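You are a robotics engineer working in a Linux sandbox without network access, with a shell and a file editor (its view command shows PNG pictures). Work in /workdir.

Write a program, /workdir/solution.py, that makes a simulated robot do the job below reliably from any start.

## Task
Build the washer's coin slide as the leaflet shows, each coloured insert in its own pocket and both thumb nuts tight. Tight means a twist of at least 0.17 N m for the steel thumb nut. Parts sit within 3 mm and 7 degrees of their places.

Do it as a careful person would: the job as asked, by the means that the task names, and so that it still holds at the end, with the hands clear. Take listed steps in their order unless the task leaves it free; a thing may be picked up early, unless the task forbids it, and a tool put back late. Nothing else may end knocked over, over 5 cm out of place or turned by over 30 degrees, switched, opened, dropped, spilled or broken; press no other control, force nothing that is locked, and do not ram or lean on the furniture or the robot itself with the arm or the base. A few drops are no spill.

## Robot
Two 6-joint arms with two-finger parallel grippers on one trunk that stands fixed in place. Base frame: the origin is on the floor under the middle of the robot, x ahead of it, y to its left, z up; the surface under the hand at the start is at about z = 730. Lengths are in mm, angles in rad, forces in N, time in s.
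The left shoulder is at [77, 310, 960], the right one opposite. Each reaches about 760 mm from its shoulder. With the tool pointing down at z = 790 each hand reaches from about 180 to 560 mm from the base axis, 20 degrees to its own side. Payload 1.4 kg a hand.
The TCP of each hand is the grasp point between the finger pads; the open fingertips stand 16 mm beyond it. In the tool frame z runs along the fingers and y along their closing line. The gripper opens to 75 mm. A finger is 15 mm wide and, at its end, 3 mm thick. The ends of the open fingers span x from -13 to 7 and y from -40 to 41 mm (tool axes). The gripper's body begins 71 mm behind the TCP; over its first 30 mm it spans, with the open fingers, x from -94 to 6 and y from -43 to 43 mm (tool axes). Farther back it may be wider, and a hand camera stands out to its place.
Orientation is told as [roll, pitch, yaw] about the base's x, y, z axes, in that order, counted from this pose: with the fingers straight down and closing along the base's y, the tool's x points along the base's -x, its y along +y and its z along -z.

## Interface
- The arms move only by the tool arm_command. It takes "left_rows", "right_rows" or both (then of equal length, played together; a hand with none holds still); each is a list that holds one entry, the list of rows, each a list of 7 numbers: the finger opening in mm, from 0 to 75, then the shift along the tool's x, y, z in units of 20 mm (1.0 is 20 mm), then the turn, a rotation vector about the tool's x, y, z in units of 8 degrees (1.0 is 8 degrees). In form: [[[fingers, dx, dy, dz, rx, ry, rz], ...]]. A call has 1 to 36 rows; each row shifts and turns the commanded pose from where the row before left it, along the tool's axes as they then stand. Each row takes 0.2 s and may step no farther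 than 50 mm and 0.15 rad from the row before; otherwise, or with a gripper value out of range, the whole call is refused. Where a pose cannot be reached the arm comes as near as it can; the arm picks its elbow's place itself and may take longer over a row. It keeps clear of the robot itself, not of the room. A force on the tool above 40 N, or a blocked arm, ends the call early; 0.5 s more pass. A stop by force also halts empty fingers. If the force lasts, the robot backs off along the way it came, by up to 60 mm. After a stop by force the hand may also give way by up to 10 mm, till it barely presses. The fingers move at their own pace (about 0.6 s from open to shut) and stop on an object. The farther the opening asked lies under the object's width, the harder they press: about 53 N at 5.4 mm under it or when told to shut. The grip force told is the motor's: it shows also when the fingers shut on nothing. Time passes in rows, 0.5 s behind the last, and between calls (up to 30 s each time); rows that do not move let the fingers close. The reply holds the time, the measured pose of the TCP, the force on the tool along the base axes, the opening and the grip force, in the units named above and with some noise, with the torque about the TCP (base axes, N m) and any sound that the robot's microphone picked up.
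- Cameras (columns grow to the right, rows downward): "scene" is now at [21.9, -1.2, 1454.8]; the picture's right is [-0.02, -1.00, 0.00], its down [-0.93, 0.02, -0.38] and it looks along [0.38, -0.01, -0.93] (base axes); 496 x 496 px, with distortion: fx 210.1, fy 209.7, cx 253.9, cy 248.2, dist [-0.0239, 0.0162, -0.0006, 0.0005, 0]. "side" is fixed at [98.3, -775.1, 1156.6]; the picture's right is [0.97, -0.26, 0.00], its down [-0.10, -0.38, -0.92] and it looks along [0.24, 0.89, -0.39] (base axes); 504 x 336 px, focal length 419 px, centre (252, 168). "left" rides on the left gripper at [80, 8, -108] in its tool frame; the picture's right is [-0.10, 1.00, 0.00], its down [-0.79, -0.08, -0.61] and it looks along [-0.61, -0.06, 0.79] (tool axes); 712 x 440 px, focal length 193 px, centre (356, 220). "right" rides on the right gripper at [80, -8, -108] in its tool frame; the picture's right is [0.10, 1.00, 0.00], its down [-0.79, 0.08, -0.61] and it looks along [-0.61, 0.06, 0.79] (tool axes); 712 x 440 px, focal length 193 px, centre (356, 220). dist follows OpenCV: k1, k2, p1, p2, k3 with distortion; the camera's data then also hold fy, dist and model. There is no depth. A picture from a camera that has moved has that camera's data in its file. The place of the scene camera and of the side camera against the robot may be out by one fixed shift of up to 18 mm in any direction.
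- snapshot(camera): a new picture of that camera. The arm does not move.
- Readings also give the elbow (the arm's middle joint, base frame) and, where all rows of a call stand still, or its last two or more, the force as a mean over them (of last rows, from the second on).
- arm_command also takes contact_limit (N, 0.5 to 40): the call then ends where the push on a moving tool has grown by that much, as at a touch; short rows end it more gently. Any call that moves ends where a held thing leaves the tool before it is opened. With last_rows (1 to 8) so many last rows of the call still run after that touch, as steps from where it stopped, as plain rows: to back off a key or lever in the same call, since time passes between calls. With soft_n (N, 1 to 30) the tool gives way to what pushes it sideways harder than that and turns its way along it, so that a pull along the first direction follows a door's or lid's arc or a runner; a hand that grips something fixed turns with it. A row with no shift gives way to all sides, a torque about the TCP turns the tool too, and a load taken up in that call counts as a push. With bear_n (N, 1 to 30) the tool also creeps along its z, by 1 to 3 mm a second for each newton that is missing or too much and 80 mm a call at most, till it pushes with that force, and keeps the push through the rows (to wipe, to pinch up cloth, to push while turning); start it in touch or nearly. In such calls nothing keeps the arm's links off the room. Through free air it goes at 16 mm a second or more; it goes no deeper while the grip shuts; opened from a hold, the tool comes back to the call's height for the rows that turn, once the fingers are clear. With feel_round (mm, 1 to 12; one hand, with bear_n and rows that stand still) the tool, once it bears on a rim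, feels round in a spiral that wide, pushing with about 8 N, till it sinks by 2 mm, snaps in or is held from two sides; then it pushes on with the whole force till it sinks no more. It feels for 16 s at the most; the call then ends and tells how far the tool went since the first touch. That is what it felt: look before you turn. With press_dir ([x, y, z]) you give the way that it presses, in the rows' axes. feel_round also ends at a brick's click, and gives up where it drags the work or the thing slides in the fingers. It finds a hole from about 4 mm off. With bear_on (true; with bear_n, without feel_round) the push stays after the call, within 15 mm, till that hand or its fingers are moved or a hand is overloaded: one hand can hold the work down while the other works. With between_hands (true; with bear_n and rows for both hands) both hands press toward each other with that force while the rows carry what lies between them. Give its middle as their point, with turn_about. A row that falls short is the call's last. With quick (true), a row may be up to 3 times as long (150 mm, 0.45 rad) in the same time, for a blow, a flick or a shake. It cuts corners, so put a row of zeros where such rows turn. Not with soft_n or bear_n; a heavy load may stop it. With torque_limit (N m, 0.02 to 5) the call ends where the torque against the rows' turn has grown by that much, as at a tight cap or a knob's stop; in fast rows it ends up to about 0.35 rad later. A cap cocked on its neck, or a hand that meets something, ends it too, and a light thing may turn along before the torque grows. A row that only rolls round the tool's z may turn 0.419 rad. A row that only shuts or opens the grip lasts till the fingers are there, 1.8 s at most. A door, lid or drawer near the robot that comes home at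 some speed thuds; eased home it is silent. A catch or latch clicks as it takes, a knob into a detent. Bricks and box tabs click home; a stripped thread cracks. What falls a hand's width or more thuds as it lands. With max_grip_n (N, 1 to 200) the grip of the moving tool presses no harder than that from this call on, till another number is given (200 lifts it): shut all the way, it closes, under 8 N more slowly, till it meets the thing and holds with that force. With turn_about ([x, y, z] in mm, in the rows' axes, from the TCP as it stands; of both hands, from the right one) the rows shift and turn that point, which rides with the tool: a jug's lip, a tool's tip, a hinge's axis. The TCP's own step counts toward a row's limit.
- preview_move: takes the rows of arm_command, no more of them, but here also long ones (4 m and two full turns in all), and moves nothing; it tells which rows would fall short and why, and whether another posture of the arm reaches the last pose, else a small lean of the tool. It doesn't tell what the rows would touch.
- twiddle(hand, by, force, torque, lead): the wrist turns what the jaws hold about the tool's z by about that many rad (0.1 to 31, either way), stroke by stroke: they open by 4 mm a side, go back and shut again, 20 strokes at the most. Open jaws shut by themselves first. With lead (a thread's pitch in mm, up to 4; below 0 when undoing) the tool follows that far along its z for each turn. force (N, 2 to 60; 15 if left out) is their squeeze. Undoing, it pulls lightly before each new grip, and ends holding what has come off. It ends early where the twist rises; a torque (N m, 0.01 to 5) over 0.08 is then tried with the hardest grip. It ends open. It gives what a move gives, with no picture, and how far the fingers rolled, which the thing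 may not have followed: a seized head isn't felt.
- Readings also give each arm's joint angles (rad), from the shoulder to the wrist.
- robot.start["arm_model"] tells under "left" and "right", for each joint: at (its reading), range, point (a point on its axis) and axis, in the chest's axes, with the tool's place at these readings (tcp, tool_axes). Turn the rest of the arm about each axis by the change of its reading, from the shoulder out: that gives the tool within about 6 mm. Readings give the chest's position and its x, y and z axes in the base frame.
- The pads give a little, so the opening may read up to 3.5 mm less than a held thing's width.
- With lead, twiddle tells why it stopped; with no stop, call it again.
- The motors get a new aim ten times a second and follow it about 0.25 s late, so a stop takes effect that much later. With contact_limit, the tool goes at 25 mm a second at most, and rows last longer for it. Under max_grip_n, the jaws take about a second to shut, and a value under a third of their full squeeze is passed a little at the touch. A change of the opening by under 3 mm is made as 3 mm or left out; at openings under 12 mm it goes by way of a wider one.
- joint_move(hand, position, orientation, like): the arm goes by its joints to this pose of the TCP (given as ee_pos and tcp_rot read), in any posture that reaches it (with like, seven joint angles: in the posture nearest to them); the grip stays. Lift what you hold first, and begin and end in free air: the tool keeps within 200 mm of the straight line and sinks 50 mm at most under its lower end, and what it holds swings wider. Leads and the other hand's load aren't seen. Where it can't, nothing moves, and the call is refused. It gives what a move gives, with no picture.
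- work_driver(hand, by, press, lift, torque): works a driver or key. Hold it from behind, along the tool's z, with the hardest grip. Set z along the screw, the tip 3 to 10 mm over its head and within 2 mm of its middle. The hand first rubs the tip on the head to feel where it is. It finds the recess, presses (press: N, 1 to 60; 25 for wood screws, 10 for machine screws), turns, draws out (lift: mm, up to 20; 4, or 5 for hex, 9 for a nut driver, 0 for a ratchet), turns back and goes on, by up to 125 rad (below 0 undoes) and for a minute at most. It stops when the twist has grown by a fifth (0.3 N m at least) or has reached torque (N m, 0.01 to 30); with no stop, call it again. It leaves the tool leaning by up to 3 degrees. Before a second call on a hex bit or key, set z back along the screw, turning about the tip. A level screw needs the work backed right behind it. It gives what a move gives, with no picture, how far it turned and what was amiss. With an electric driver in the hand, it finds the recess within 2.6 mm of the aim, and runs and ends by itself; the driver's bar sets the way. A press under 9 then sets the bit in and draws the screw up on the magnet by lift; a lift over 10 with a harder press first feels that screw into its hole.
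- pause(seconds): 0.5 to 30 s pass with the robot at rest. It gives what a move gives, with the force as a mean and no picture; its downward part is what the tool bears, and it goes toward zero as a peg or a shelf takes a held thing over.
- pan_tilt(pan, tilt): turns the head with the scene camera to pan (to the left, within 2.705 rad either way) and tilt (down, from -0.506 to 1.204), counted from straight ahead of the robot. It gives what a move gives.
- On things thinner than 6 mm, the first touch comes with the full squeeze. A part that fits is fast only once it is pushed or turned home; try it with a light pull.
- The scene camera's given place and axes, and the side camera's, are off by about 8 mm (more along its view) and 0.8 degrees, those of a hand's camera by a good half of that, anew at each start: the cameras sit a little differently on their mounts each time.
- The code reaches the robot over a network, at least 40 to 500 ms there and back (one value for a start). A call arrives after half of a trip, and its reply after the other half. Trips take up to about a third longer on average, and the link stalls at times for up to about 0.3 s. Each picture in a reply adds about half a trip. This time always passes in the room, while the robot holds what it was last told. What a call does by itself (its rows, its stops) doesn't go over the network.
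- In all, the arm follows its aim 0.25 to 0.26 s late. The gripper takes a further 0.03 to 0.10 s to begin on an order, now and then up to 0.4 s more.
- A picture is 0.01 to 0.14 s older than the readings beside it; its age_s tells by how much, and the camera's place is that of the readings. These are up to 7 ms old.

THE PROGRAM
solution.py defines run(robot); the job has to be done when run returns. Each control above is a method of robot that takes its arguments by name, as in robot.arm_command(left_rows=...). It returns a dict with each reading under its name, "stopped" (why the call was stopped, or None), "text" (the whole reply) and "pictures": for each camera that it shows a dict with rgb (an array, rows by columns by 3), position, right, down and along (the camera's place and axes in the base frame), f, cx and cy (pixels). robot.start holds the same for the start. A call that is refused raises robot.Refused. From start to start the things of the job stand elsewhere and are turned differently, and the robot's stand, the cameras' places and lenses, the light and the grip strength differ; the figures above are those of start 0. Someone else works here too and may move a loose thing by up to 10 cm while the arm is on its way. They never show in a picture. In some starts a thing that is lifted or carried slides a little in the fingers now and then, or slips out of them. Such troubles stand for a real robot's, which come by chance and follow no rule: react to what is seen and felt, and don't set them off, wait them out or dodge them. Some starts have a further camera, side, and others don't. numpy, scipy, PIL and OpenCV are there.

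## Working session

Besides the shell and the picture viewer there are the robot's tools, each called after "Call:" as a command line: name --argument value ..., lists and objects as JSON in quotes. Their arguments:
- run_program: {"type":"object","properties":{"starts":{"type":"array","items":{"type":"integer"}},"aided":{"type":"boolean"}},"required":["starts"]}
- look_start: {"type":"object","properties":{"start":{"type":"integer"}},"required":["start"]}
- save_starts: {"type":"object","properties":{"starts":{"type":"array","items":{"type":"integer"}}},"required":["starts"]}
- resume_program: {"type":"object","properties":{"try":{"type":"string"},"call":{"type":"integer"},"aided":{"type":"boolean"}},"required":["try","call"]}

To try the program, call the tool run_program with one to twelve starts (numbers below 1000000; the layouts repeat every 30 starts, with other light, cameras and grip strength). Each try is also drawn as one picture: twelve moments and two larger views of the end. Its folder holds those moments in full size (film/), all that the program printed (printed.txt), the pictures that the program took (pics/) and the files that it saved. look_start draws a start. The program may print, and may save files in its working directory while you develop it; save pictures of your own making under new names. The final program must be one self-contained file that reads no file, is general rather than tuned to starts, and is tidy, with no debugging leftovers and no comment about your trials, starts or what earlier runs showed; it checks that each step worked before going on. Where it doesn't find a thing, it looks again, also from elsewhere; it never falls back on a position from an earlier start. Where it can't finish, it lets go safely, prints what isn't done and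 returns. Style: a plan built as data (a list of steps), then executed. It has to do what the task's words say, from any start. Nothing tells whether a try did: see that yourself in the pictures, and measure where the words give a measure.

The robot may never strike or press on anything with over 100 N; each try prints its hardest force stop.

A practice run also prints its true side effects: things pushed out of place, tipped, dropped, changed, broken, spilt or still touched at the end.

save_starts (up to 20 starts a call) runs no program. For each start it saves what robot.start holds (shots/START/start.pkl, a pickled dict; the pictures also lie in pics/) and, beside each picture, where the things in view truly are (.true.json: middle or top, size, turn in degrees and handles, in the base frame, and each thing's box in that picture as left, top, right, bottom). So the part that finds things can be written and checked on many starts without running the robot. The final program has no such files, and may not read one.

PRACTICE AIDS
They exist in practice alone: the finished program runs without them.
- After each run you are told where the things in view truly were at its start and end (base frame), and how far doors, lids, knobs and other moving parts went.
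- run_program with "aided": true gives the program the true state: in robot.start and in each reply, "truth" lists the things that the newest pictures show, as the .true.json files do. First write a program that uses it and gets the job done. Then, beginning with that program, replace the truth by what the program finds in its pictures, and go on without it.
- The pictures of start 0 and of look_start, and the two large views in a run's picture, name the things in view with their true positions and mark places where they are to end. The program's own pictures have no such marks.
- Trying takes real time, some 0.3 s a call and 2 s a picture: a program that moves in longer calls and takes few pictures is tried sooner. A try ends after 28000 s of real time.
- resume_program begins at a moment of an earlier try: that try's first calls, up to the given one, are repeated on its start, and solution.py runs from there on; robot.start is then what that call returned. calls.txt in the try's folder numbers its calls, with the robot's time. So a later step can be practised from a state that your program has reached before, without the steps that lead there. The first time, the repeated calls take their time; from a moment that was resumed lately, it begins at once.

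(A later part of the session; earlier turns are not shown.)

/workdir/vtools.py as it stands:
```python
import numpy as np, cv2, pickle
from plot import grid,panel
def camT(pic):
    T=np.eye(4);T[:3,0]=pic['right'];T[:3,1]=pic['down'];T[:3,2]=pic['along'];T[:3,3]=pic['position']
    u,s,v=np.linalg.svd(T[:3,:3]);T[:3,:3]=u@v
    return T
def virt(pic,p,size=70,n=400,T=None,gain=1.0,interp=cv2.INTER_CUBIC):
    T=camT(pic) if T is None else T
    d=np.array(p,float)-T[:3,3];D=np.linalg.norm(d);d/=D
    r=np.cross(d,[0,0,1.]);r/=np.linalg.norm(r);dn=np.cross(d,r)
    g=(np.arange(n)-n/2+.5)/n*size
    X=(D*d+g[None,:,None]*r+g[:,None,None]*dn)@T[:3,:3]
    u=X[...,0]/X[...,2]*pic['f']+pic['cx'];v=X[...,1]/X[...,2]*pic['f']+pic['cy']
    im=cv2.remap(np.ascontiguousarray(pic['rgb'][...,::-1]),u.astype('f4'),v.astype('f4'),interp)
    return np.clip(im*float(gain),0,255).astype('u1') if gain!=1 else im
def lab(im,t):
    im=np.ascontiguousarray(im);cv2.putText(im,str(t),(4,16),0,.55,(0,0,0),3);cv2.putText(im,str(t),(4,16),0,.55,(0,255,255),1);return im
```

```bash
cd /workdir && cat src/j_work.py; cat lib.py; cat t34.py
```

```text
# ---------------------------------------------------------------- handling parts

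GRIP, FIRM_GRIP = 35, 60


def between_pads(kind, T, grasp, tool):
    """The pose that a part at T takes as the fingers close on it."""
    normal = grasp[:3, 1]
    pivot = apply(T, kind.middle - normal * ((kind.middle - grasp[:3, 3]) @ normal))
    shift = tool[:3, 1] * ((tool[:3, 3] - pivot) @ tool[:3, 1])
    return nudged(T, np.r_[shift, np.cross(T[:3, :3] @ normal, tool[:3, 1])], pivot)


def surroundings(point, reach):
    x, y = point[:2]
    return max(x - reach, TABLE[0] - 5), x + reach, y - reach, y + reach


class Builder(Bench):
    """Picks parts up and puts them down, with the hand's camera watching each stage."""

    def look(self, arm):
        picture = arm.snapshot()
        self.localise(arm, picture)
        arm.model.trust(picture)
        return picture

    def closeup(self, part, pictures, colour_weight=0.0, terrain=BARE):
        """Colour counts for little here, as the gripper's shadow falls on the part."""
        return Closeup(part.kind, pictures, part.middle(), 14, self.bodies(part), terrain, colour_weight)

    def inspect(self, part):
        """Looks at a part from near by and from several sides."""
        point, kind = part.middle(), part.kind
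        arm = self.arms[int(apply(self.arms[0].model.board, point)[1] < 0)]
        points = point + np.array([[x, y, 4] for x, y in circle(0, 0, 0.6 * kind.radius, 4)])
        self.parts.remove(part)
        self.obstacles.append(part.body())
        pictures = self.survey(arm, points, [], 3, 20 + 0.8 * kind.radius + max(point[2], 10))
        self.obstacles.pop()
        closeup = self.closeup(part, pictures, 0.1, self.terrain())
        found = max(closeup.rest(closeup.home_in(part.T, 2.0)), closeup.search(), key=lambda p: p.fit)
        found = closeup.either_way(found)
        note("inspect", kind.name, part.fit, found.fit, found.middle() - part.middle(), part.T[2, :3], found.T[2, :3], pictures, found)
        if found.fit < 0.17:
            raise Mishap("the %s is not there" % kind.name)
        found.inspected = True
        self.parts.append(found)
        return found

    def refit(self, part, picture, spread):
        """Brings a resting part's pose in line with a new picture."""
        sliding = doubts(np.eye(3), [1, 1, 0.3], np.array([0.2, 0.2, 0.7]) / part.kind.radius)
        found = self.closeup(part, [picture]).track(part.T, part.doubt + spread ** 2 * sliding, part.doubt + 12 * sliding)
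        note("refit", part.kind.name, found.fit, found.middle() - part.middle(), [picture], found)
        if found.fit < 0.17:
            raise Mishap("the %s is not there" % part.kind.name)
        part.T, part.doubt = found.T, found.doubt

    def pick(self, part, move):
        arm, kind, gap = move.arm, part.kind, move.gaps[0]
        self.use(arm)
        arm.recommand()
        arm.opening = min(move.width + 2 * gap, FULL_OPENING)
        terrain, tool = self.terrain(), part.T @ move.grasp
        rise = max(terrain.depth(tool[None], gripper_points(round(arm.opening), arm.hand), 2)[0], 0) + 7
        arm.travel(pose((rise + 8) * UP) @ tool, terrain, 7)
        across = np.abs(tool[:3, 1])
        tolerances = np.r_[1.3 + across[:2] * (gap - NARROW_GAP) / 4, 2.5, 0.03, 0.03, 0.03]
        self.refit(part, self.look(arm), 1.5)
        note("over", arm.miss(pose((rise + 8) * UP) @ part.T @ move.grasp, TIP * UP))
        arm.line(pose(rise * UP) @ part.T @ move.grasp)
        arm.settle(pose(rise * UP) @ part.T @ move.grasp, TIP * UP, tolerances, 3)
        arm.line(pose(UP) @ part.T @ move.grasp, 6.0)
        tolerances[2] = 1.3
        for _ in range(4):
            self.refit(part, self.look(arm), 0.7)
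            note("at", arm.miss(part.T @ move.grasp, TIP * UP))
            if np.abs(arm.miss(part.T @ move.grasp, TIP * UP) / tolerances).max() < 1.3:
                break
            arm.settle(part.T @ move.grasp, TIP * UP, tolerances, 2)
        arm.grip(0, max_grip_n=FIRM_GRIP if kind.weight else GRIP)
        note("width", arm.width, move.width, arm.reply[arm.hand + "_grip_force"])
        if not -3.5 < arm.width - move.width < 2:
            raise Mishap("the fingers missed the " + kind.name)
        part.resting, arm.held = False, part
        part.in_view = inv(arm.tool() @ arm.model.mount) @ between_pads(kind, part.T, move.grasp, arm.tool())
        picture = self.look(arm)
        part.T = between_pads(kind, part.T, move.grasp, arm.tool())
        level = np.array([UP, arm.tool()[:3, 1], np.cross(UP, arm.tool()[:3, 1])]).T
        found = self.closeup(part, [picture]).align(part.T, doubts(level, [0.3, 0.4, 1.2], [0.006, 0.02, 0.006]))
        note("closed", found.fit, (found.middle() - part.middle()) @ level, twist_between(found.T, part.T, part.middle())[3:] @ level, [picture], found)
        part.in_view = inv(picture.pose) @ found.T
        arm.load = kind.weight, apply(arm.carried(), [kind.balance, 0, 6])
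        goal = pose((rise + 12) * UP) @ arm.tool()
        arm.line(goal, 9.0, False)
        note("lifted", arm.miss(goal, TIP * UP))

    def check_hold(self, arm):
        """Looks where the hand is, and whether the held part has slid in the fingers."""
        picture = self.look(arm)
        part, axes = arm.held, arm.tool()[:3, :3]
        part.T = picture.pose @ part.in_view
        found = self.closeup(part, [picture]).track(part.T, doubts(axes, [0.15, 0.1, 0.15], [0.002, 0.004, 0.002]),
                                                    doubts(axes, [3, 0.3, 3], [0.006, 0.12, 0.006]))
        note("hold", found.fit, [picture], found)
        if apart(found, part.T) > 0.8:
            note("SLID", twist_between(found.T, part.T, part.middle()))
            part.T, part.in_view = found.T, inv(picture.pose) @ found.T

    def insert(self, part, move, step):
        """Carries the held part to where it is to be let go of."""
        arm, kind = move.arm, part.kind
        terrain = self.terrain()
        seat, entry = (move.target, 0.0)
        if move.final:
            goal = step.goal(self.parts)
            seat = pose((apply(goal, kind.middle)[2] - apply(move.target, kind.middle)[2]) * UP) @ move.target
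            entry = step.entry
        depth = move.target[2, 3] - seat[2, 3]
        lowest = kind.middle + seat[2, :3] * (apply(seat, kind.points)[:, 2].min() - apply(seat, kind.middle)[2])

        def tool(height):
            return pose(height * UP) @ seat @ inv(arm.carried())

        def miss(height):
            return arm.miss(tool(height), apply(arm.carried(), lowest))

        arm.travel(tool(entry + 25), terrain, 7 + kind.radius / 8)
        self.check_hold(arm)
        note("arrive", miss(entry + 25))
        arm.line(tool(entry + 6), 6.0)
        tolerances = np.r_[0.5, 0.5, 1.5, 0.02, 0.02, min(0.02, 0.8 / kind.radius)] * (1 if move.final else 3)
        for attempt in range(6):
            for _ in range(5):
                self.check_hold(arm)
                note("hover", miss(entry + 4))
                if np.abs(miss(entry + 4) / tolerances).max() < 1.3:
                    break
                arm.settle(tool(entry + 4), apply(arm.carried(), lowest), tolerances, 3)
            arm.nudge(tool(max(entry - 7, depth - 1.5)), apply(arm.carried(), lowest), tolerances, False)
            self.check_hold(arm)
            note("down", miss(entry))
            if miss(entry)[2] > min(3, entry - depth - 1):
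                break
            arm.nudge(tool(entry + 4), apply(arm.carried(), lowest), tolerances, False)
        if entry - 7 > depth or kind.weight:
            arm.load = NO_LOAD
            arm.line(tool(depth - 1), 5.0, False)
            self.check_hold(arm)
            note("seated", miss(depth))
        return seat

    def let_go(self, arm, opening):
        """Opens the fingers and lifts them clear."""
        arm.held, arm.load = None, NO_LOAD
        arm.grip(min(opening, FULL_OPENING))
        rise = max(self.terrain().depth(arm.tool()[None], arm.points(), 1)[0], 5) + 15
        arm.line(pose(rise * UP) @ arm.tool(), 8.0, False)

    def put(self, part, move, step):
        seat = self.insert(part, move, step)
        part.resting, part.T = True, seat
        part.doubt = doubts(np.eye(3), [1, 1, 1.5], [0.02] * 3)
        self.let_go(self.active, move.width + 2 * move.gaps[1])
        self.refit(part, self.look(self.active), 1.0)
        note("placed", twist_between(part.T, seat, part.middle()))

    def recover(self, part, arm):
        """Frees the hand after a mishap and finds the part again."""
        place = part.middle()
        if arm.held:
            place = arm.tool()[:3, 3]
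        self.let_go(arm, max(arm.opening, arm.width + 2 * NARROW_GAP))
        if part in self.parts:
            self.parts.remove(part)
        self.search_region(surroundings(place, 115 + part.kind.radius))

    def choose(self, kind):
        """The loose part of a kind that is easiest to take."""
        for tries_left in (2, 1, 0):
            loose = [part for part in self.parts if part.kind is kind and not part.built_in]
            if loose:
                return min(loose, key=lambda p: -abs(p.T[2, 2]) - p.fit)
            if tries_left:
                self.search_region(SCATTER)
        raise Unfinished("no loose %s is to be seen" % kind.name)

    def carry_out(self, step):
        for _ in range(7):
            part = self.choose(step.kind)
            try:
                if not part.inspected and (part.fit < 0.33 or part.T[2, 2] < 0.99 and part.kind.lookalikes):
                    part = self.inspect(part)
                move = plan_move(part, step.goals(self.parts), self.arms, self.terrain(part))
                if move is None:
                    raise Unfinished("no way to take the " + step.kind.name)
                note("MOVE", part.kind.name, move.arm.hand, part.middle(), move.final, move.cost, move.width, (part.T @ move.grasp)[2, :3], (move.target @ move.grasp)[2, :3])
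                self.pick(part, move)
                self.put(part, move, step)
            except Mishap as mishap:
                note("MISHAP", mishap)
                self.recover(part, self.active)
                continue
            if move.final:
                part.built_in = True
                return self.tighten(part, step.torque) if step.torque else None
        raise Unfinished("the %s would not go to its place" % step.kind.name)

    def sight_nut(self, nut, arm):
        """Sees how far down its stud a nut is."""
        picture = self.look(arm)
        closeup, doubt = self.closeup(nut, [picture]), doubts(np.eye(3), [0.3, 0.3, 1], [0.01] * 3)
        found = max((closeup.align(pose([*nut.T[:2, 3], z]), doubt, 1.2) for z in np.arange(NUT_SEAT, STUD_TOP, 1.2)),
                    key=lambda p: p.fit)
        note("nut", found.fit, found.T[:3, 3] - [*nut.T[:2, 3], 52], [picture], found)
        if found.fit > 0.25:
            nut.T = pose([*nut.T[:2, 3], found.T[2, 3]])

    def tighten(self, nut, torque):
        """Turns a nut down its stud, stroke by stroke, till it takes the torque."""
        terrain = self.terrain(nut)
        arm, grasp, angle = plan_strokes(nut, sorted(self.arms, key=lambda a: a is not self.active), terrain)
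        note("STROKES", arm.hand, angle / DEG, grasp[2, :3])
        nut.T, axis = pose(nut.T[:3, 3]), nut.middle()
        self.use(arm)
        arm.recommand()
        arm.opening = NUT_OPENING
        arm.travel(pose(25 * UP) @ nut.T @ grasp, self.terrain(), 7)
        self.sight_nut(nut, arm)
        arm.line(nut.T @ grasp)
        bias, forces = np.zeros(3), [12, 12, 20, 30] + [45, 200, 200] * int(axis[0] < 0)
        for stroke in range(int(9 * 2 * math.pi / angle)):
            arm.settle(nut.T @ grasp, TIP * UP, np.array([3, 3, 3, 0.06, 0.06, 0.2]), 2)
            end = nut.T @ pose(-NUT_PITCH * angle / (2 * math.pi) * UP, rz(-angle)) @ grasp
            arm.swing(end, axis, -angle, grip=0, max_grip_n=forces[0])
            twist = -arm.reply[arm.hand + "_ft_torque"][2]
            note("stroke", forces[0], arm.reply[arm.hand + "_grip_force"], arm.width, twist, arm.miss(end, TIP * UP), [v for k, v in arm.reply.items() if "sound" in k or "hear" in k])
            nut.T[2, 3] = max(nut.T[2, 3] - NUT_PITCH * angle / (2 * math.pi), NUT_SEAT)
            if twist > 0.17 or stroke % 3 == 2:
                self.sight_nut(nut, arm)
            if twist > 0.17:
                forces.pop(0)
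                arm.follow([arm.q], 8.0)
                if not forces:
                    break
            arm.swing(pose(bias) @ nut.T @ grasp, axis, angle, grip=NUT_OPENING)
            miss = arm.miss(nut.T @ grasp, TIP * UP)
            note("back", miss)
            bias = np.clip(bias + 0.5 * miss[:3], -8, 8)
        self.let_go(arm, NUT_OPENING)
import glob,pickle,json,time,sys,os
for f in sorted(glob.glob('/workdir/src/[a-w]_*.py')): exec(compile(open(f).read(),f,'exec'))
from vtools import lab,grid,panel
np.set_printoptions(precision=2,suppress=True,linewidth=200)
def truth0(s): return json.load(open(glob.glob(f'/workdir/shots/{s}/pics/*scene*.true.json')[0]))['things']
def true_fixture(th):
    p=[t for t in th if t['name']=='price plate'][0];R=rz((p['yaw']+90)*DEG)
    return pose(np.r_[p['centre'][:2],740]-R@[*HOLDER,0],R)
def zoomed(pic,bodies,p,size,n=400,gain=1.,cols=((255,0,255),(0,255,0),(255,255,0),(0,0,255))):
    T=pic.pose;d=np.array(p,float)-T[:3,3];D=np.linalg.norm(d);d/=D;r=unit(np.cross(d,[0,0,1.]));dn=np.cross(d,r)
    g=(np.arange(n)-n/2+.5)/n*size;X=T[:3,3]+D*d+g[None,:,None]*r+g[:,None,None]*dn
    im=np.ascontiguousarray(np.clip(pick(pic.rgb,pic.project(X),cv2.INTER_CUBIC)[...,::-1]*gain,0,255).astype('u1'))
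    for k,(s,F) in enumerate(bodies):
        Y=apply(F,Outline(pic,s,F,[b for j,b in enumerate(bodies) if j!=k]).rows[:,:3])-T[:3,3]
        for a,b in np.c_[Y@r,Y@dn]/np.maximum(Y@d,1)[:,None]*D/size*n+n/2-.5:
            if 0<a<n and 0<b<n: cv2.circle(im,(int(a*8),int(b*8)),8,cols[k%len(cols)],-1,cv2.LINE_AA,3)
    return im
def whole(pic,bodies,s=1.):
    im=np.ascontiguousarray(pic.rgb[...,::-1]).copy();im[pic.free==0]=im[pic.free==0]//2+60;im=cv2.resize(im,None,fx=s,fy=s,interpolation=cv2.INTER_CUBIC)
    for sh,F in bodies:
        for a,b in (pic.project(apply(F,Outline(pic,sh,F).rows[:,:3]))+.5)*s-.5: cv2.circle(im,(int(a*8),int(b*8)),4,(255,0,255),-1,cv2.LINE_AA,3)
    return im
def load_pics(d):
    out={}
    for h,v in d['pics'].items():
        out[h]=[]
        for x in v: p=Picture.__new__(Picture);p.__dict__.update(x);p.thin_edges=None;out[h].append(p)
    return out
def load_bench(run):
    d=pickle.load(open(f'/workdir/runs/{run}/log.pkl','rb'));b=Bench.__new__(Bench);b.parts=[];b.obstacles=UNEXPLORED;b.active=None;b.pictures=[];b.arms=[]
    for x in d['pics']: p=Picture.__new__(Picture);p.__dict__.update(x);b.pictures.append(p)
    for x in d['models']:
        m=Calibration.__new__(Calibration);m.__dict__.update(x);a=Arm.__new__(Arm);a.model=m;a.hand=m.hand;a.load=NO_LOAD;a.held=None;a.usual_fit=.6;m.local=HOME;a.q=np.array([.3,0,1.7,1.2,1.5,0]);b.arms.append(a)
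    return b
def prep(b):
    for k,p in enumerate(b.pictures):
        p.wood=np.zeros(3);p.__dict__.pop('tints',None);p.number=getattr(p,'number',k)
    pts=spots(BOARD,12,0);pts=pts[~inside(pts,PLINTH,-10)]
    for a in b.arms:
        P=[p for p in b.pictures if p.hand==a.hand]
        if isinstance(a.model.sightings,list):
            old=a.model.sightings;a.model.sightings={p.number:x for p in P for x in old if x[0] is p.stance}
        w=np.median(np.vstack([p.tints(p.project(pts)[p.shows(p.project(pts))]) for p in P]),0)
        for p in P: p.wood=w
        a.wood=w
    return b
KINDS={'coin carrier':CARRIER,'guide roller':ROLLER,'return spring':SPRING,'ratchet bar':RATCHET,'yellow coin insert':YELLOW,'black blank insert':BLACK,'blue coin insert':BLUE,'green coin insert':GREEN,'chute cover':COVER,'price plate':PLATE}
def true_parts(s):
    th=truth0(s);B=true_fixture(th)
    return [(KINDS[t['name']],apply(inv(B),t['centre']),t['yaw']*DEG-math.atan2(B[1,0],B[0,0]),t['tilt']) for t in th]
def grid(ims,n,f):
    h=max(i.shape[0] for i in ims);w=max(i.shape[1] for i in ims);g=np.zeros((h*((len(ims)+n-1)//n),w*min(n,len(ims)),3),'u1')
    for k,i in enumerate(ims): g[k//n*h:k//n*h+i.shape[0],k%n*w:k%n*w+i.shape[1]]=i
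    cv2.imwrite(f,g)
def ready(run):
    """bench with second-pass poses, leaflet; cached"""
    b=prep(load_bench(run));f=f'/workdir/runs/{run}/ready.pkl'
    if os.path.exists(f):
        d=pickle.load(open(f,'rb'))
        for p,T in zip(b.pictures,d['poses']): p.pose=T
        for a,m in zip(b.arms,d['models']): a.model.__dict__.update(m)
    else:
        for a in b.arms:
            for p in b.pictures:
                if p.hand==a.hand: b.localise(a,p)
        d=dict(poses=[p.pose for p in b.pictures],L=locate_leaflet(b.pictures),models=[a.model.__dict__ for a in b.arms]);pickle.dump(d,open(f,'wb'))
    for p in b.pictures: p.__dict__.pop('hues',None)
    b.obstacles=[(LEAFLET,d['L'])];b.printed=[raised(rectangle(*l[:4]),l[4]) for l in LABELS]+[apply(d['L'],LEAFLET.solids[0][1]),apply(inv(b.arms[0].model.board),DECK.solids[0][1]),raised(rectangle(-600,TABLE[0],-900,900),TABLE_Z)];b.L=d['L'];b.base=pose(sum(a.model.errors[:3] for a in b.arms)*[1/3,1/2,0])@inv(b.arms[0].model.board);b.wanted=WANT
    return b
RUNS=sorted([os.path.basename(r) for r in glob.glob('/workdir/runs/014_*')+glob.glob('/workdir/runs/017_*')+glob.glob('/workdir/runs/018_*')+glob.glob('/workdir/runs/019_*')],key=lambda r:int(r.split('start')[1]))
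def pmap(f,xs):
    from multiprocessing import Pool
    cv2.setNumThreads(1)
    with Pool(2) as P: return P.map(f,xs,1)
BYNAME={k.name:k for k in list(KINDS.values())+[NUT]}
def with_found(run):
    b=ready(run);b.parts=[Part(BYNAME[n],T,None,f) for n,T,f,_ in pickle.load(open(f'/workdir/runs/{run}/found.pkl','rb'))['parts']];return b
def runof(s): return [r for r in RUNS if r.endswith('start%d'%s)][-1]
RUNS=[r for r in RUNS if r[:3] in('014','017')]
def load_log(run):
    d=pickle.load(open(f'/workdir/runs/{run}/log.pkl','rb'));P={}
    for n,x in d['pics'].items():
        p=Picture.__new__(Picture);p.__dict__.update(x);p.rgb=cv2.imdecode(x['rgb'],-1);p.free=cv2.imdecode(x['free'],-1);P[n]=p
    d['P']=P;return d
WANT=[COVER,CARRIER,PLATE,BLUE,GREEN,SPRING,SPRING,YELLOW,YELLOW,RATCHET,BLACK,BLACK]+[ROLLER]*4+[NUT,NUT]
def synthetic(s):
    """bench from truth with ideal arms"""
    B=true_fixture(truth0(s));b=Bench.__new__(Bench);b.parts=[];b.active=None;b.pictures=[];b.arms=[];b.base=inv(B);b.wanted=WANT
    b.obstacles=[(LEAFLET,pose([170,0,0]))]
    for h in SIDE:
        a=Arm.__new__(Arm);a.model=Calibration(h,B);a.hand=h;a.load=NO_LOAD;a.held=None;a.q=np.array([.3,0,1.7,1.2,1.5,0]);b.arms.append(a)
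    for k,c,yaw,tl in true_parts(s):
        R=UPRIGHT if tl<45 else ON_HEAD if tl>135 else ON_SIDE if k.is_round else ON_FACE
        if k is SPRING: R=ON_SIDE
        T=pose(c,rz(yaw)@R)@pose(-k.middle);T[2,3]-=clearances(k,T,BARE.supports).min()
        b.parts.append(Part(k,T,None,.5))
    return b
from lib import *
def tiltof(T): return round(math.acos(np.clip(-T[2,2],-1,1))/DEG*(1 if T[2,0]>0 else -1))
def go(s):
    b=with_found(runof(s)) if any(r.endswith('start%d'%s) for r in RUNS) else synthetic(s);out=[];t=time.time()
    for st in PLAN:
        c=[p for p in b.parts if p.kind is st.kind and not p.built_in]
        if not c: continue
        p=c[0];terr=b.terrain(p);txt=st.kind.name.split()[-1 if st.kind in(ROLLER,CARRIER,SPRING,COVER,NUT,PLATE) else 0][:4]
        for k in range(5):
            m=plan_move(p,st.goals(b.parts),b.arms,terr)
            if np.isinf(m.cost):
                g=grasps_of(p.kind);txt+=' NONE(pick %.1f goal %.1f)'%(Station(g,spun_level(p.kind,p.T),b.arms,terr).costs.min(),min(Station(g,T,b.arms,terr).costs.min() for T,_ in st.goals(b.parts)));break
            if k==0: txt+=' %.0f'%m.cost
            txt+=' %s%d>%d w%.0f'%(m.arm.hand[0].upper(),tiltof(p.T@m.grasp),tiltof(m.target@m.grasp),m.width)+'*'*(not m.square);p.T=m.target
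            if m.final: break
        p.T=st.goal(b.parts);p.built_in=True
        if 'NONE' in txt or k or m.cost>4 or st.kind is CARRIER: out.append(txt)
    print(s,b.arms[0].model.board[:2,3].round(),'%.0fs'%(time.time()-t),' | '.join(out),flush=True)
if __name__=='__main__':
    t=time.time()
    for k in BYNAME.values(): g=grasps_of(k)
    pmap(go,[int(x) for x in sys.argv[1:]] or range(30))
```

```bash
cd /workdir && ls runs/022_start2 runs/022_start14 | head -40; grep -n "STROKES\|stroke\|nut \|back" runs/022_start2/notes.txt | head -90; cat t45.py
```

```text
runs/022_start14:
calls.txt
film
film.png
log.pkl
notes.txt
pics
printed.txt
solution.py

runs/022_start2:
calls.txt
film
film.png
log.pkl
notes.txt
pics
printed.txt
solution.py
61:107 MOVE thumb nut right [100 -318 8] True 0.73 24.60 [-0.38 -0.00 -0.92] [-0.38 0.00 -0.92]
63:111 refit thumb nut 0.49 [0.06 -0.58 -0.03] #49(0.65)
66:114 refit thumb nut 0.56 [0.07 0.33 0.01] #50(0.66)
81:126 refit thumb nut 0.52 [0.18 -0.20 0.12] #55(0.67)
83:126 STROKES right 135.00 [-0.56 0.00 -0.83]
84:129 nut 0.59 [-0.06 -0.00 6.06] #56(0.61)
85:131 stroke 12 8.90 24.50 0.07 [1.1 -0.4 4.9|-0.8 -0.5 1.5] []
86:132 back [2.4 3.4 -1.1|0.2 -0.4 -0.8]
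87:134 stroke 12 12.30 23.80 0.06 [2.1 -1.2 -0.3|-0.6 -0.5 1.3] []
88:135 back [2.6 1.5 0.0|0.1 -0.3 -1.2]
89:136 stroke 12 13.10 24.30 0.09 [0.5 0.1 -0.8|-0.4 0.1 1.3] []
90:137 nut 0.32 [-0.04 -0.01 4.96] #57(0.71)
91:138 back [-1.0 -0.7 -1.1|0.1 -0.1 -1.2]
92:139 stroke 12 7.70 24.00 0.07 [-0.8 -0.1 -1.7|-0.8 0.5 1.5] []
93:140 back [0.7 -0.3 -0.5|0.1 -0.4 -1.0]
94:141 stroke 12 11.80 24.30 0.07 [-0.6 -0.1 -0.5|-0.8 0.6 1.7] []
95:142 back [-1.5 0.2 0.1|-0.1 -0.1 -1.1]
96:143 stroke 12 8.80 24.20 0.07 [0.0 -0.9 0.1|-1.0 0.6 1.8] []
97:144 nut 0.32 [-0.01 -0.01 3.84] #58(0.72)
98:145 back [1.5 0.5 1.0|0.1 -0.2 -1.1]
99:146 stroke 12 10.80 24.20 0.08 [-0.6 0.2 1.2|-0.7 0.5 1.6] []
100:147 back [1.9 0.2 1.2|0.2 -0.4 -1.3]
101:148 stroke 12 10.40 24.20 0.09 [-1.4 0.8 1.1|-0.5 0.6 1.6] []
102:149 back [-0.9 -1.7 -0.6|-0.0 -0.2 -1.3]
103:150 stroke 12 8.70 24.00 0.08 [-2.1 1.4 -0.7|-0.4 0.5 1.5] []
104:151 nut 0.37 [-0.02 0.04 2.84] #59(0.71)
105:152 back [1.6 1.0 -0.2|0.1 -0.5 -1.3]
106:153 stroke 12 14.10 24.50 0.05 [-0.0 -0.4 -0.3|-0.8 0.5 1.7] []
107:154 back [-2.8 -1.6 0.3|-0.1 0.1 -1.4]
108:155 stroke 12 11.70 23.80 0.08 [-1.2 0.1 0.7|-0.8 0.4 1.5] []
109:156 back [0.5 0.4 -1.2|-0.1 -0.4 -1.0]
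110:157 stroke 12 13.70 24.50 0.06 [0.1 -0.3 -1.1|-0.5 0.2 1.6] []
111:158 nut 0.42 [0.00 0.01 1.61] #60(0.71)
112:159 back [-2.7 -0.8 -0.8|-0.2 0.2 -1.2]
113:160 stroke 12 7.60 24.00 0.10 [-0.3 -0.2 -0.8|-0.4 0.2 1.4] []
114:161 back [0.5 1.8 0.5|-0.0 -0.0 -1.2]
115:162 stroke 12 12.80 24.30 0.10 [0.7 -1.0 1.3|-0.7 -0.0 1.3] []
116:163 back [-0.8 -1.9 0.4|-0.0 0.1 -1.3]
117:164 stroke 12 11.10 24.30 0.05 [-1.5 0.5 0.5|-0.5 0.2 1.7] []
118:165 nut 0.40 [0.03 0.03 0.52] #61(0.72)
119:166 back [-0.6 -1.9 -0.5|-0.2 -0.1 -0.9]
120:167 stroke 12 7.40 24.00 0.05 [-1.5 1.0 -0.5|-0.3 0.3 1.4] []
121:168 back [0.0 0.9 0.8|0.0 -0.3 -0.9]
122:169 stroke 12 9.10 23.80 0.14 [5.8 -4.4 0.3|-1.0 -1.0 0.8] []
123:170 back [-0.4 -0.4 0.2|0.0 -0.1 -0.8]
124:171 stroke 12 7.40 23.40 0.05 [7.6 -6.3 -0.9|-0.6 -1.0 0.3] []
125:172 nut 0.43 [0.00 0.02 0.05] #62(0.73)
126:173 back [-1.8 -1.6 -0.1|-0.2 0.3 -1.0]
127:174 stroke 12 11.10 22.70 0.01 [8.1 -5.8 -0.4|-0.6 -1.3 0.4] []
128:175 back [-1.5 3.5 0.2|-0.0 0.1 -0.8]
129:178 stroke 12 13.50 22.70 0.07 [6.9 -4.6 0.2|-0.6 -1.4 0.6] []
130:179 back [1.3 2.0 -1.3|-0.1 -0.1 -0.5]
131:180 stroke 12 7.80 22.20 0.06 [8.7 -5.8 -2.1|-0.9 -1.0 0.2] []
132:181 nut 0.44 [0.00 0.01 0.04] #63(0.72)
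133:182 back [0.7 -0.6 0.1|-0.0 -0.1 -1.0]
134:183 stroke 12 12.10 22.60 0.01 [7.9 -6.0 -1.4|-1.0 -0.9 0.4] []
135:184 back [-2.4 -0.6 -1.4|-0.3 0.6 -0.9]
136:185 stroke 12 10.60 23.80 0.07 [6.0 -5.0 -2.1|-0.9 -0.8 0.8] []
137:186 back [2.7 -0.1 0.4|0.0 -0.0 -0.9]
138:187 stroke 12 13.80 24.30 0.05 [0.3 -0.5 -1.5|-0.4 0.4 1.5] []
139:188 nut 0.44 [0.02 0.02 0.18] #64(0.73)
140:189 back [-0.2 -0.0 -0.3|-0.0 0.0 -1.1]
141:191 MOVE thumb nut right [75 -221 8] True 0.54 24.60 [-0.13 -0.00 -0.99] [-0.13 0.00 -0.99]
143:194 refit thumb nut 0.45 [0.43 -0.11 -0.01] #65(0.70)
146:197 refit thumb nut 0.53 [-0.25 -0.12 -0.03] #66(0.67)
161:209 refit thumb nut 0.58 [0.39 -0.08 -0.67] #71(0.72)
163:209 STROKES right 190.00 [-0.15 0.00 -0.99]
164:212 nut 0.53 [-0.11 -0.00 5.56] #72(0.72)
165:214 stroke 12 14.50 23.80 0.03 [-0.3 0.5 0.7|0.2 0.0 1.5] []
166:215 back [0.0 -0.2 -1.6|-0.2 0.1 -1.4]
167:216 stroke 12 12.20 24.20 0.11 [0.2 0.6 -1.5|0.2 -0.1 1.4] []
168:217 back [-1.4 -0.6 -0.7|-0.3 0.2 -1.4]
169:218 stroke 12 8.50 24.30 0.03 [0.1 -0.3 -0.5|-0.0 -0.1 1.2] []
170:219 nut 0.37 [0.09 -0.05 3.73] #73(0.66)
171:220 back [1.9 1.3 -0.6|0.1 -0.1 -1.5]
172:221 stroke 12 8.70 24.00 0.06 [-0.1 -0.2 -0.9|-0.3 -0.1 1.5] []
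173:222 back [-1.9 -2.2 -0.0|0.0 0.1 -1.6]
174:223 stroke 12 12.10 24.30 0.05 [0.0 -0.1 0.2|0.2 -0.2 1.4] []
175:224 back [0.2 -0.4 -0.1|-0.0 0.0 -1.6]
176:225 stroke 12 8.30 24.20 0.02 [0.1 0.1 -0.1|0.3 -0.2 1.5] []
177:226 nut 0.37 [0.09 0.00 2.18] #74(0.66)
178:227 back [-1.0 -1.0 -0.6|-0.1 0.1 -1.5]
179:228 stroke 12 11.20 24.20 0.06 [0.2 -0.8 -0.7|0.2 -0.4 1.5] []
180:229 back [1.3 0.2 0.1|-0.1 -0.1 -1.5]
181:230 stroke 12 10.80 24.30 0.03 [-0.0 -0.3 0.0|0.3 -0.2 1.3] []
182:231 back [-0.7 -1.2 0.6|-0.2 0.2 -1.7]
183:232 stroke 12 8.30 24.00 0.08 [-0.1 -0.1 0.8|0.2 -0.4 1.4] []
184:233 nut 0.31 [0.02 0.08 0.95] #75(0.66)
185:234 back [0.6 0.0 -0.6|-0.1 -0.0 -1.7]
186:235 stroke 12 11.90 24.30 0.01 [-0.3 -0.6 -0.0|-0.0 -0.1 1.2] []
import pickle,sys,numpy as np
import solution as S
sys.modules['__main__'].__dict__.update(S.__dict__)
L=pickle.load(open('runs/%s/log.pkl'%sys.argv[1],'rb'))
for i in range(int(sys.argv[2]),int(sys.argv[3])):
    n,r=L['calls'][i-1]
    h=sys.argv[4]
    if n=='arm_command': print(i,r['t'],r[h+'_ee_pos'],r[h+'_tcp_rot'],r[h+'_wrist_force'],r[h+'_ft_torque'],r[h+'_gripper_width'],r[h+'_grip_force'],round(L['times'][i-1],1))
print(r['text'] if 'text' in r else r.keys())
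```

```bash
cd /workdir && ls runs/ | tail -8; grep -h "MOVE\|placed\|refit\|MISHAP\|SLID\|down\|seated" runs/020_start*/notes.txt | cut -c1-150 | head -120
```

```text
019_start2
019_start6
020_start12
020_start14
020_start2
021_start12
022_start14
022_start2
54 MOVE guide roller left [89 76 9] True 0.55 18.00 [0.13 0.00 -0.99] [0.13 -0.00 -0.99]
58 refit guide roller 0.72 [0.00 -0.12 0.00] #30(0.62) T[-2 0 0.0] tilt0
61 refit guide roller 0.65 [-0.05 0.14 -0.03] #31(0.62) T[-1 0 0.1] tilt0
72 down [0.3 0.0 7.3|0.0 -0.7 0.1]
74 seated [-0.5 0.3 -1.0|-0.0 0.1 0.1]
77 refit guide roller 0.61 [0.55 -0.05 0.01] #38(0.74) T[-2 1 -0.0] tilt0
77 placed [0.5 -0.0 0.0|0.3 0.1 0.0]
77 MOVE guide roller left [104 250 9] True 0.55 18.00 [0.13 0.00 -0.99] [0.13 0.00 -0.99]
80 refit guide roller 0.74 [0.60 -0.77 -0.03] #39(0.68) T[-3 1 0.0] tilt0
83 refit guide roller 0.71 [-0.18 0.15 0.02] #40(0.68) T[-3 1 0.0] tilt0
96 down [0.4 -0.2 7.9|-0.4 -0.3 -0.0]
98 seated [-0.0 0.5 0.2|0.2 -0.1 -0.1]
101 refit guide roller 0.64 [0.16 -0.38 0.32] #47(0.70) T[-1 1 -0.3] tilt0
101 placed [0.2 -0.4 0.3|-0.2 0.2 -0.0]
101 MOVE guide roller left [113 323 -1] True 4.75 18.00 [-0.71 -0.00 -0.71] [0.71 0.00 -0.71]
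104 refit guide roller 0.54 [0.36 0.37 0.06] #48(0.71) T[-4 -0 0.1] tilt90
107 refit guide roller 0.57 [0.36 -0.14 0.10] #49(0.69) T[-4 -0 0.0] tilt90
109 refit guide roller 0.56 [-0.16 0.15 -0.02] #50(0.66) T[-4 -0 0.1] tilt90
125 down [0.1 0.6 6.8|-0.0 0.0 -0.2]
127 seated [0.4 0.3 1.0|0.1 -0.2 -0.2]
130 refit guide roller 0.20 [-0.71 0.21 -0.07] #58(0.75) T[-0 -0 0.1] tilt180
130 placed [-0.7 0.2 -0.1|-0.1 -0.2 -0.0]
130 MOVE guide roller left [-69 327 -1] True 2.18 18.00 [0.61 -0.00 -0.79] [-0.79 -0.00 -0.61]
134 refit guide roller 0.55 [0.28 0.27 -0.06] #59(0.81) T[-3 0 0.3] tilt90
137 refit guide roller 0.57 [-0.38 -0.09 -0.02] #60(0.78) T[-2 0 0.3] tilt90
149 down [-0.2 0.1 6.8|-0.3 -0.1 -0.1]
151 seated [-0.4 0.3 -0.2|0.1 0.1 0.1]
154 refit guide roller 0.48 [0.35 -0.28 -0.06] #67(0.72) T[-0 0 0.1] tilt0
154 placed [0.4 -0.3 -0.1|0.2 0.1 -0.0]
154 MOVE coin carrier left [-155 -30 24] True 1.18 58.00 [-0.00 0.00 -1.00] [-0.00 0.00 -1.00]
157 refit coin carrier 0.64 [-0.47 -0.31 -0.33] #68(0.68) T[-0 0 0.9] tilt0
162 refit coin carrier 0.59 [-0.04 -0.25 -0.16] #69(0.61) T[-0 0 1.1] tilt0
164 refit coin carrier 0.60 [-0.08 -0.02 -0.09] #70(0.61) T[-0 0 1.2] tilt0
180 down [0.1 0.1 10.9|-0.1 -0.5 0.1]
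182 seated [0.4 -0.6 2.9|0.1 -0.1 -0.0]
185 refit coin carrier 0.53 [-0.39 0.71 -0.86] #78(0.71) T[-0 1 0.9] tilt0
185 placed [-0.4 0.7 -0.9|-0.1 -0.3 0.1]
193 MOVE ratchet bar right [-141 -365 8] True 1.10 12.00 [0.20 -0.02 -0.98] [-0.13 -0.00 -0.99]
196 refit ratchet bar 0.44 [-0.01 -0.64 0.02] #83(0.69) T[1 1 0.3] tilt18
200 refit ratchet bar 0.41 [0.09 -0.17 0.15] #84(0.73) T[1 1 0.2] tilt18
217 down [-0.2 -0.6 6.3|-0.1 -0.2 -0.2]
219 seated [-0.2 0.3 1.6|0.1 -0.0 0.1]
222 refit ratchet bar 0.21 [0.09 0.23 -0.05] #92(0.71) T[-0 -1 -0.3] tilt0
222 placed [0.1 0.2 -0.1|-1.0 0.1 0.1]
222 MOVE return spring left [-34 196 9] True 0.91 15.00 [-0.13 -0.00 -0.99] [-0.13 -0.00 -0.99]
226 refit return spring 0.48 [-0.27 0.23 -0.19] #93(0.67) T[-2 0 -0.4] tilt0
229 refit return spring 0.46 [0.09 -0.00 -0.02] #94(0.67) T[-2 0 -0.4] tilt0
245 down [-0.4 0.4 7.0|0.9 0.1 0.4]
247 seated [-0.4 -0.4 -1.8|-0.2 0.4 0.1]
250 refit return spring 0.40 [0.14 -0.84 0.70] #102(0.63) T[-1 0 -0.2] tilt0
250 placed [0.1 -0.8 0.7|-0.1 0.0 -0.6]
250 MOVE return spring left [46 293 7] True 0.57 15.00 [0.00 -0.00 -1.00] [-0.00 -0.00 -1.00]
253 refit return spring 0.55 [-0.13 0.49 -0.05] #103(0.78) T[-3 0 0.6] tilt0
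256 refit return spring 0.60 [0.27 0.15 0.11] #104(0.74) T[-3 -0 0.5] tilt0
267 down [0.8 0.1 7.0|-0.1 -0.7 0.3]
269 seated [-0.4 0.1 0.8|-0.0 -0.1 -0.1]
272 refit return spring 0.26 [0.36 -0.15 0.19] #111(0.64) T[-1 1 0.3] tilt0
272 placed [0.4 -0.2 0.2|-0.0 0.0 -0.6]
272 MOVE black insert left [105 15 13] True 0.35 8.00 [-0.26 0.00 -0.97] [-0.26 0.00 -0.97]
275 refit black insert 0.64 [0.39 0.12 -0.00] #112(0.75) T[-2 1 -0.5] tilt0
278 refit black insert 0.63 [0.06 -0.17 0.03] #113(0.75) T[-2 1 -0.5] tilt0
291 down [1.6 -1.2 0.8|-0.4 -0.7 0.1]
295 down [0.1 0.3 6.4|-0.2 -0.5 0.1]
297 seated [-0.0 0.8 -2.5|0.1 0.4 -0.1]
300 refit black insert 0.61 [-0.03 -0.57 0.97] #122(0.70) T[-0 -1 -1.3] tilt0
300 placed [-0.0 -0.6 1.0|0.2 0.1 -0.5]
300 MOVE yellow insert right [94 -209 14] True 0.28 8.00 [-0.13 0.00 -0.99] [-0.13 -0.00 -0.99]
304 refit yellow insert 0.55 [0.26 0.06 0.09] #123(0.71) T[-1 1 -0.6] tilt0
308 refit yellow insert 0.50 [-0.01 0.06 0.05] #124(0.73) T[-1 1 -0.6] tilt0
317 down [1.6 0.9 0.7|0.4 -0.6 -0.2]
321 down [0.4 0.2 6.3|0.4 -0.4 -0.0]
323 seated [0.3 0.1 -0.6|-0.0 0.2 -0.1]
326 refit yellow insert 0.42 [-0.29 0.11 0.83] #132(0.69) T[-0 1 -1.2] tilt0
326 placed [-0.3 0.1 0.8|0.3 0.0 0.5]
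326 MOVE blue insert right [-160 -296 13] True 1.04 8.00 [0.00 0.00 -1.00] [0.00 -0.00 -1.00]
329 refit blue insert 0.58 [-0.03 -0.35 0.02] #133(0.59) T[0 1 -0.5] tilt0
332 refit blue insert 0.33 [0.32 -0.04 0.02] #134(0.55) T[0 1 -0.5] tilt0
334 refit blue insert 0.17 [0.06 0.00 -0.01] #135(0.53) T[0 1 -0.5] tilt0
347 down [0.3 -0.0 8.1|0.2 -0.3 -0.0]
349 seated [-0.5 -0.7 -0.8|-0.2 0.2 0.1]
352 refit blue insert 0.42 [0.22 0.24 0.09] #142(0.68) T[-1 0 -0.4] tilt0
352 placed [0.2 0.2 0.1|0.0 0.0 -0.1]
352 MOVE green insert right [-206 -342 14] False 4.35 26.00 [0.50 -0.00 -0.87] [0.50 -0.00 -0.87]
355 refit green insert 0.54 [-0.26 0.19 -0.01] #143(0.71) T[2 -0 -0.5] tilt0
54 MOVE guide roller left [-243 165 -1] True 1.76 18.00 [0.26 -0.00 -0.97] [0.26 0.00 -0.97]
58 refit guide roller 0.57 [-0.35 0.34 0.06] #30(0.58) T[-2 -2 -0.1] tilt0
64 refit guide roller 0.44 [-0.02 0.03 0.10] #31(0.53) T[-2 -2 -0.2] tilt0
73 down [-1.0 0.5 1.5|0.1 0.2 0.0]
84 down [0.2 0.2 8.0|0.1 -0.2 -0.0]
86 seated [-0.8 0.6 -0.0|0.6 -0.3 -0.1]
89 refit guide roller 0.58 [-0.06 -0.52 0.41] #41(0.57) T[-2 1 -0.4] tilt0
89 placed [-0.1 -0.5 0.4|0.4 -0.0 0.0]
89 MOVE guide roller left [101 -45 9] True 2.35 18.00 [-0.61 -0.00 -0.79] [-0.61 0.00 -0.79]
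92 refit guide roller 0.50 [0.52 0.06 0.02] #42(0.48) T[-2 2 -0.0] tilt0
97 refit guide roller 0.42 [0.26 0.08 -0.09] #43(0.45) T[-2 2 0.1] tilt0
114 down [-1.2 0.1 1.9|-0.3 0.2 -0.0]
124 down [-0.8 -0.4 6.2|-0.5 -0.1 0.1]
126 seated [-1.0 -0.1 -1.5|-0.2 0.0 -0.1]
129 refit guide roller 0.34 [0.36 -0.12 -0.24] #55(0.51) T[-2 1 0.2] tilt0
129 placed [0.4 -0.1 -0.2|-0.3 -0.3 0.0]
129 MOVE guide roller left [55 148 9] True 0.61 18.00 [-0.26 0.00 -0.97] [-0.26 0.00 -0.97]
132 refit guide roller 0.62 [0.11 -0.11 0.04] #56(0.54) T[-3 1 -0.0] tilt0
137 refit guide roller 0.46 [0.13 0.08 0.03] #57(0.50) T[-3 1 -0.1] tilt0
149 down [0.6 0.3 8.5|-0.2 -0.8 0.2]
151 seated [0.2 0.5 0.0|0.0 -0.3 -0.2]
154 refit guide roller 0.38 [0.11 -0.10 -0.20] #64(0.55) T[-2 0 0.2] tilt0
154 placed [0.1 -0.1 -0.2|-0.2 0.3 -0.0]
154 MOVE guide roller left [-160 93 9] True 0.58 18.00 [-0.13 -0.00 -0.99] [-0.13 -0.00 -0.99]
157 refit guide roller 0.48 [-0.02 0.04 0.04] #65(0.55) T[-2 -1 -0.1] tilt0
161 refit guide roller 0.54 [-0.02 -0.02 0.02] #66(0.50) T[-2 -1 -0.1] tilt0
163 refit guide roller 0.57 [0.08 -0.12 0.10] #67(0.53) T[-2 -0 -0.2] tilt0
174 down [0.9 -0.7 7.9|-0.2 -0.7 -0.3]
176 seated [0.0 -0.3 -0.4|-0.4 0.1 -0.1]
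179 refit guide roller 0.45 [0.22 -0.24 -0.04] #74(0.62) T[-2 0 0.0] tilt0
179 placed [0.2 -0.2 -0.0|-0.3 -0.0 -0.0]
179 MOVE coin carrier left [-155 -30 24] True 1.76 58.00 [-0.50 0.00 -0.87] [-0.50 0.00 -0.87]
182 refit coin carrier 0.54 [0.08 0.42 -0.48] #75(0.41) T[-1 -1 1.6] tilt0
185 refit coin carrier 0.60 [-0.12 -0.06 -0.09] #76(0.45) T[-1 -1 1.7] tilt0
187 refit coin carrier 0.58 [0.07 -0.02 -0.08] #77(0.48) T[-1 -1 1.8] tilt0
204 down [-0.9 3.7 8.4|1.4 -0.3 0.2]
```

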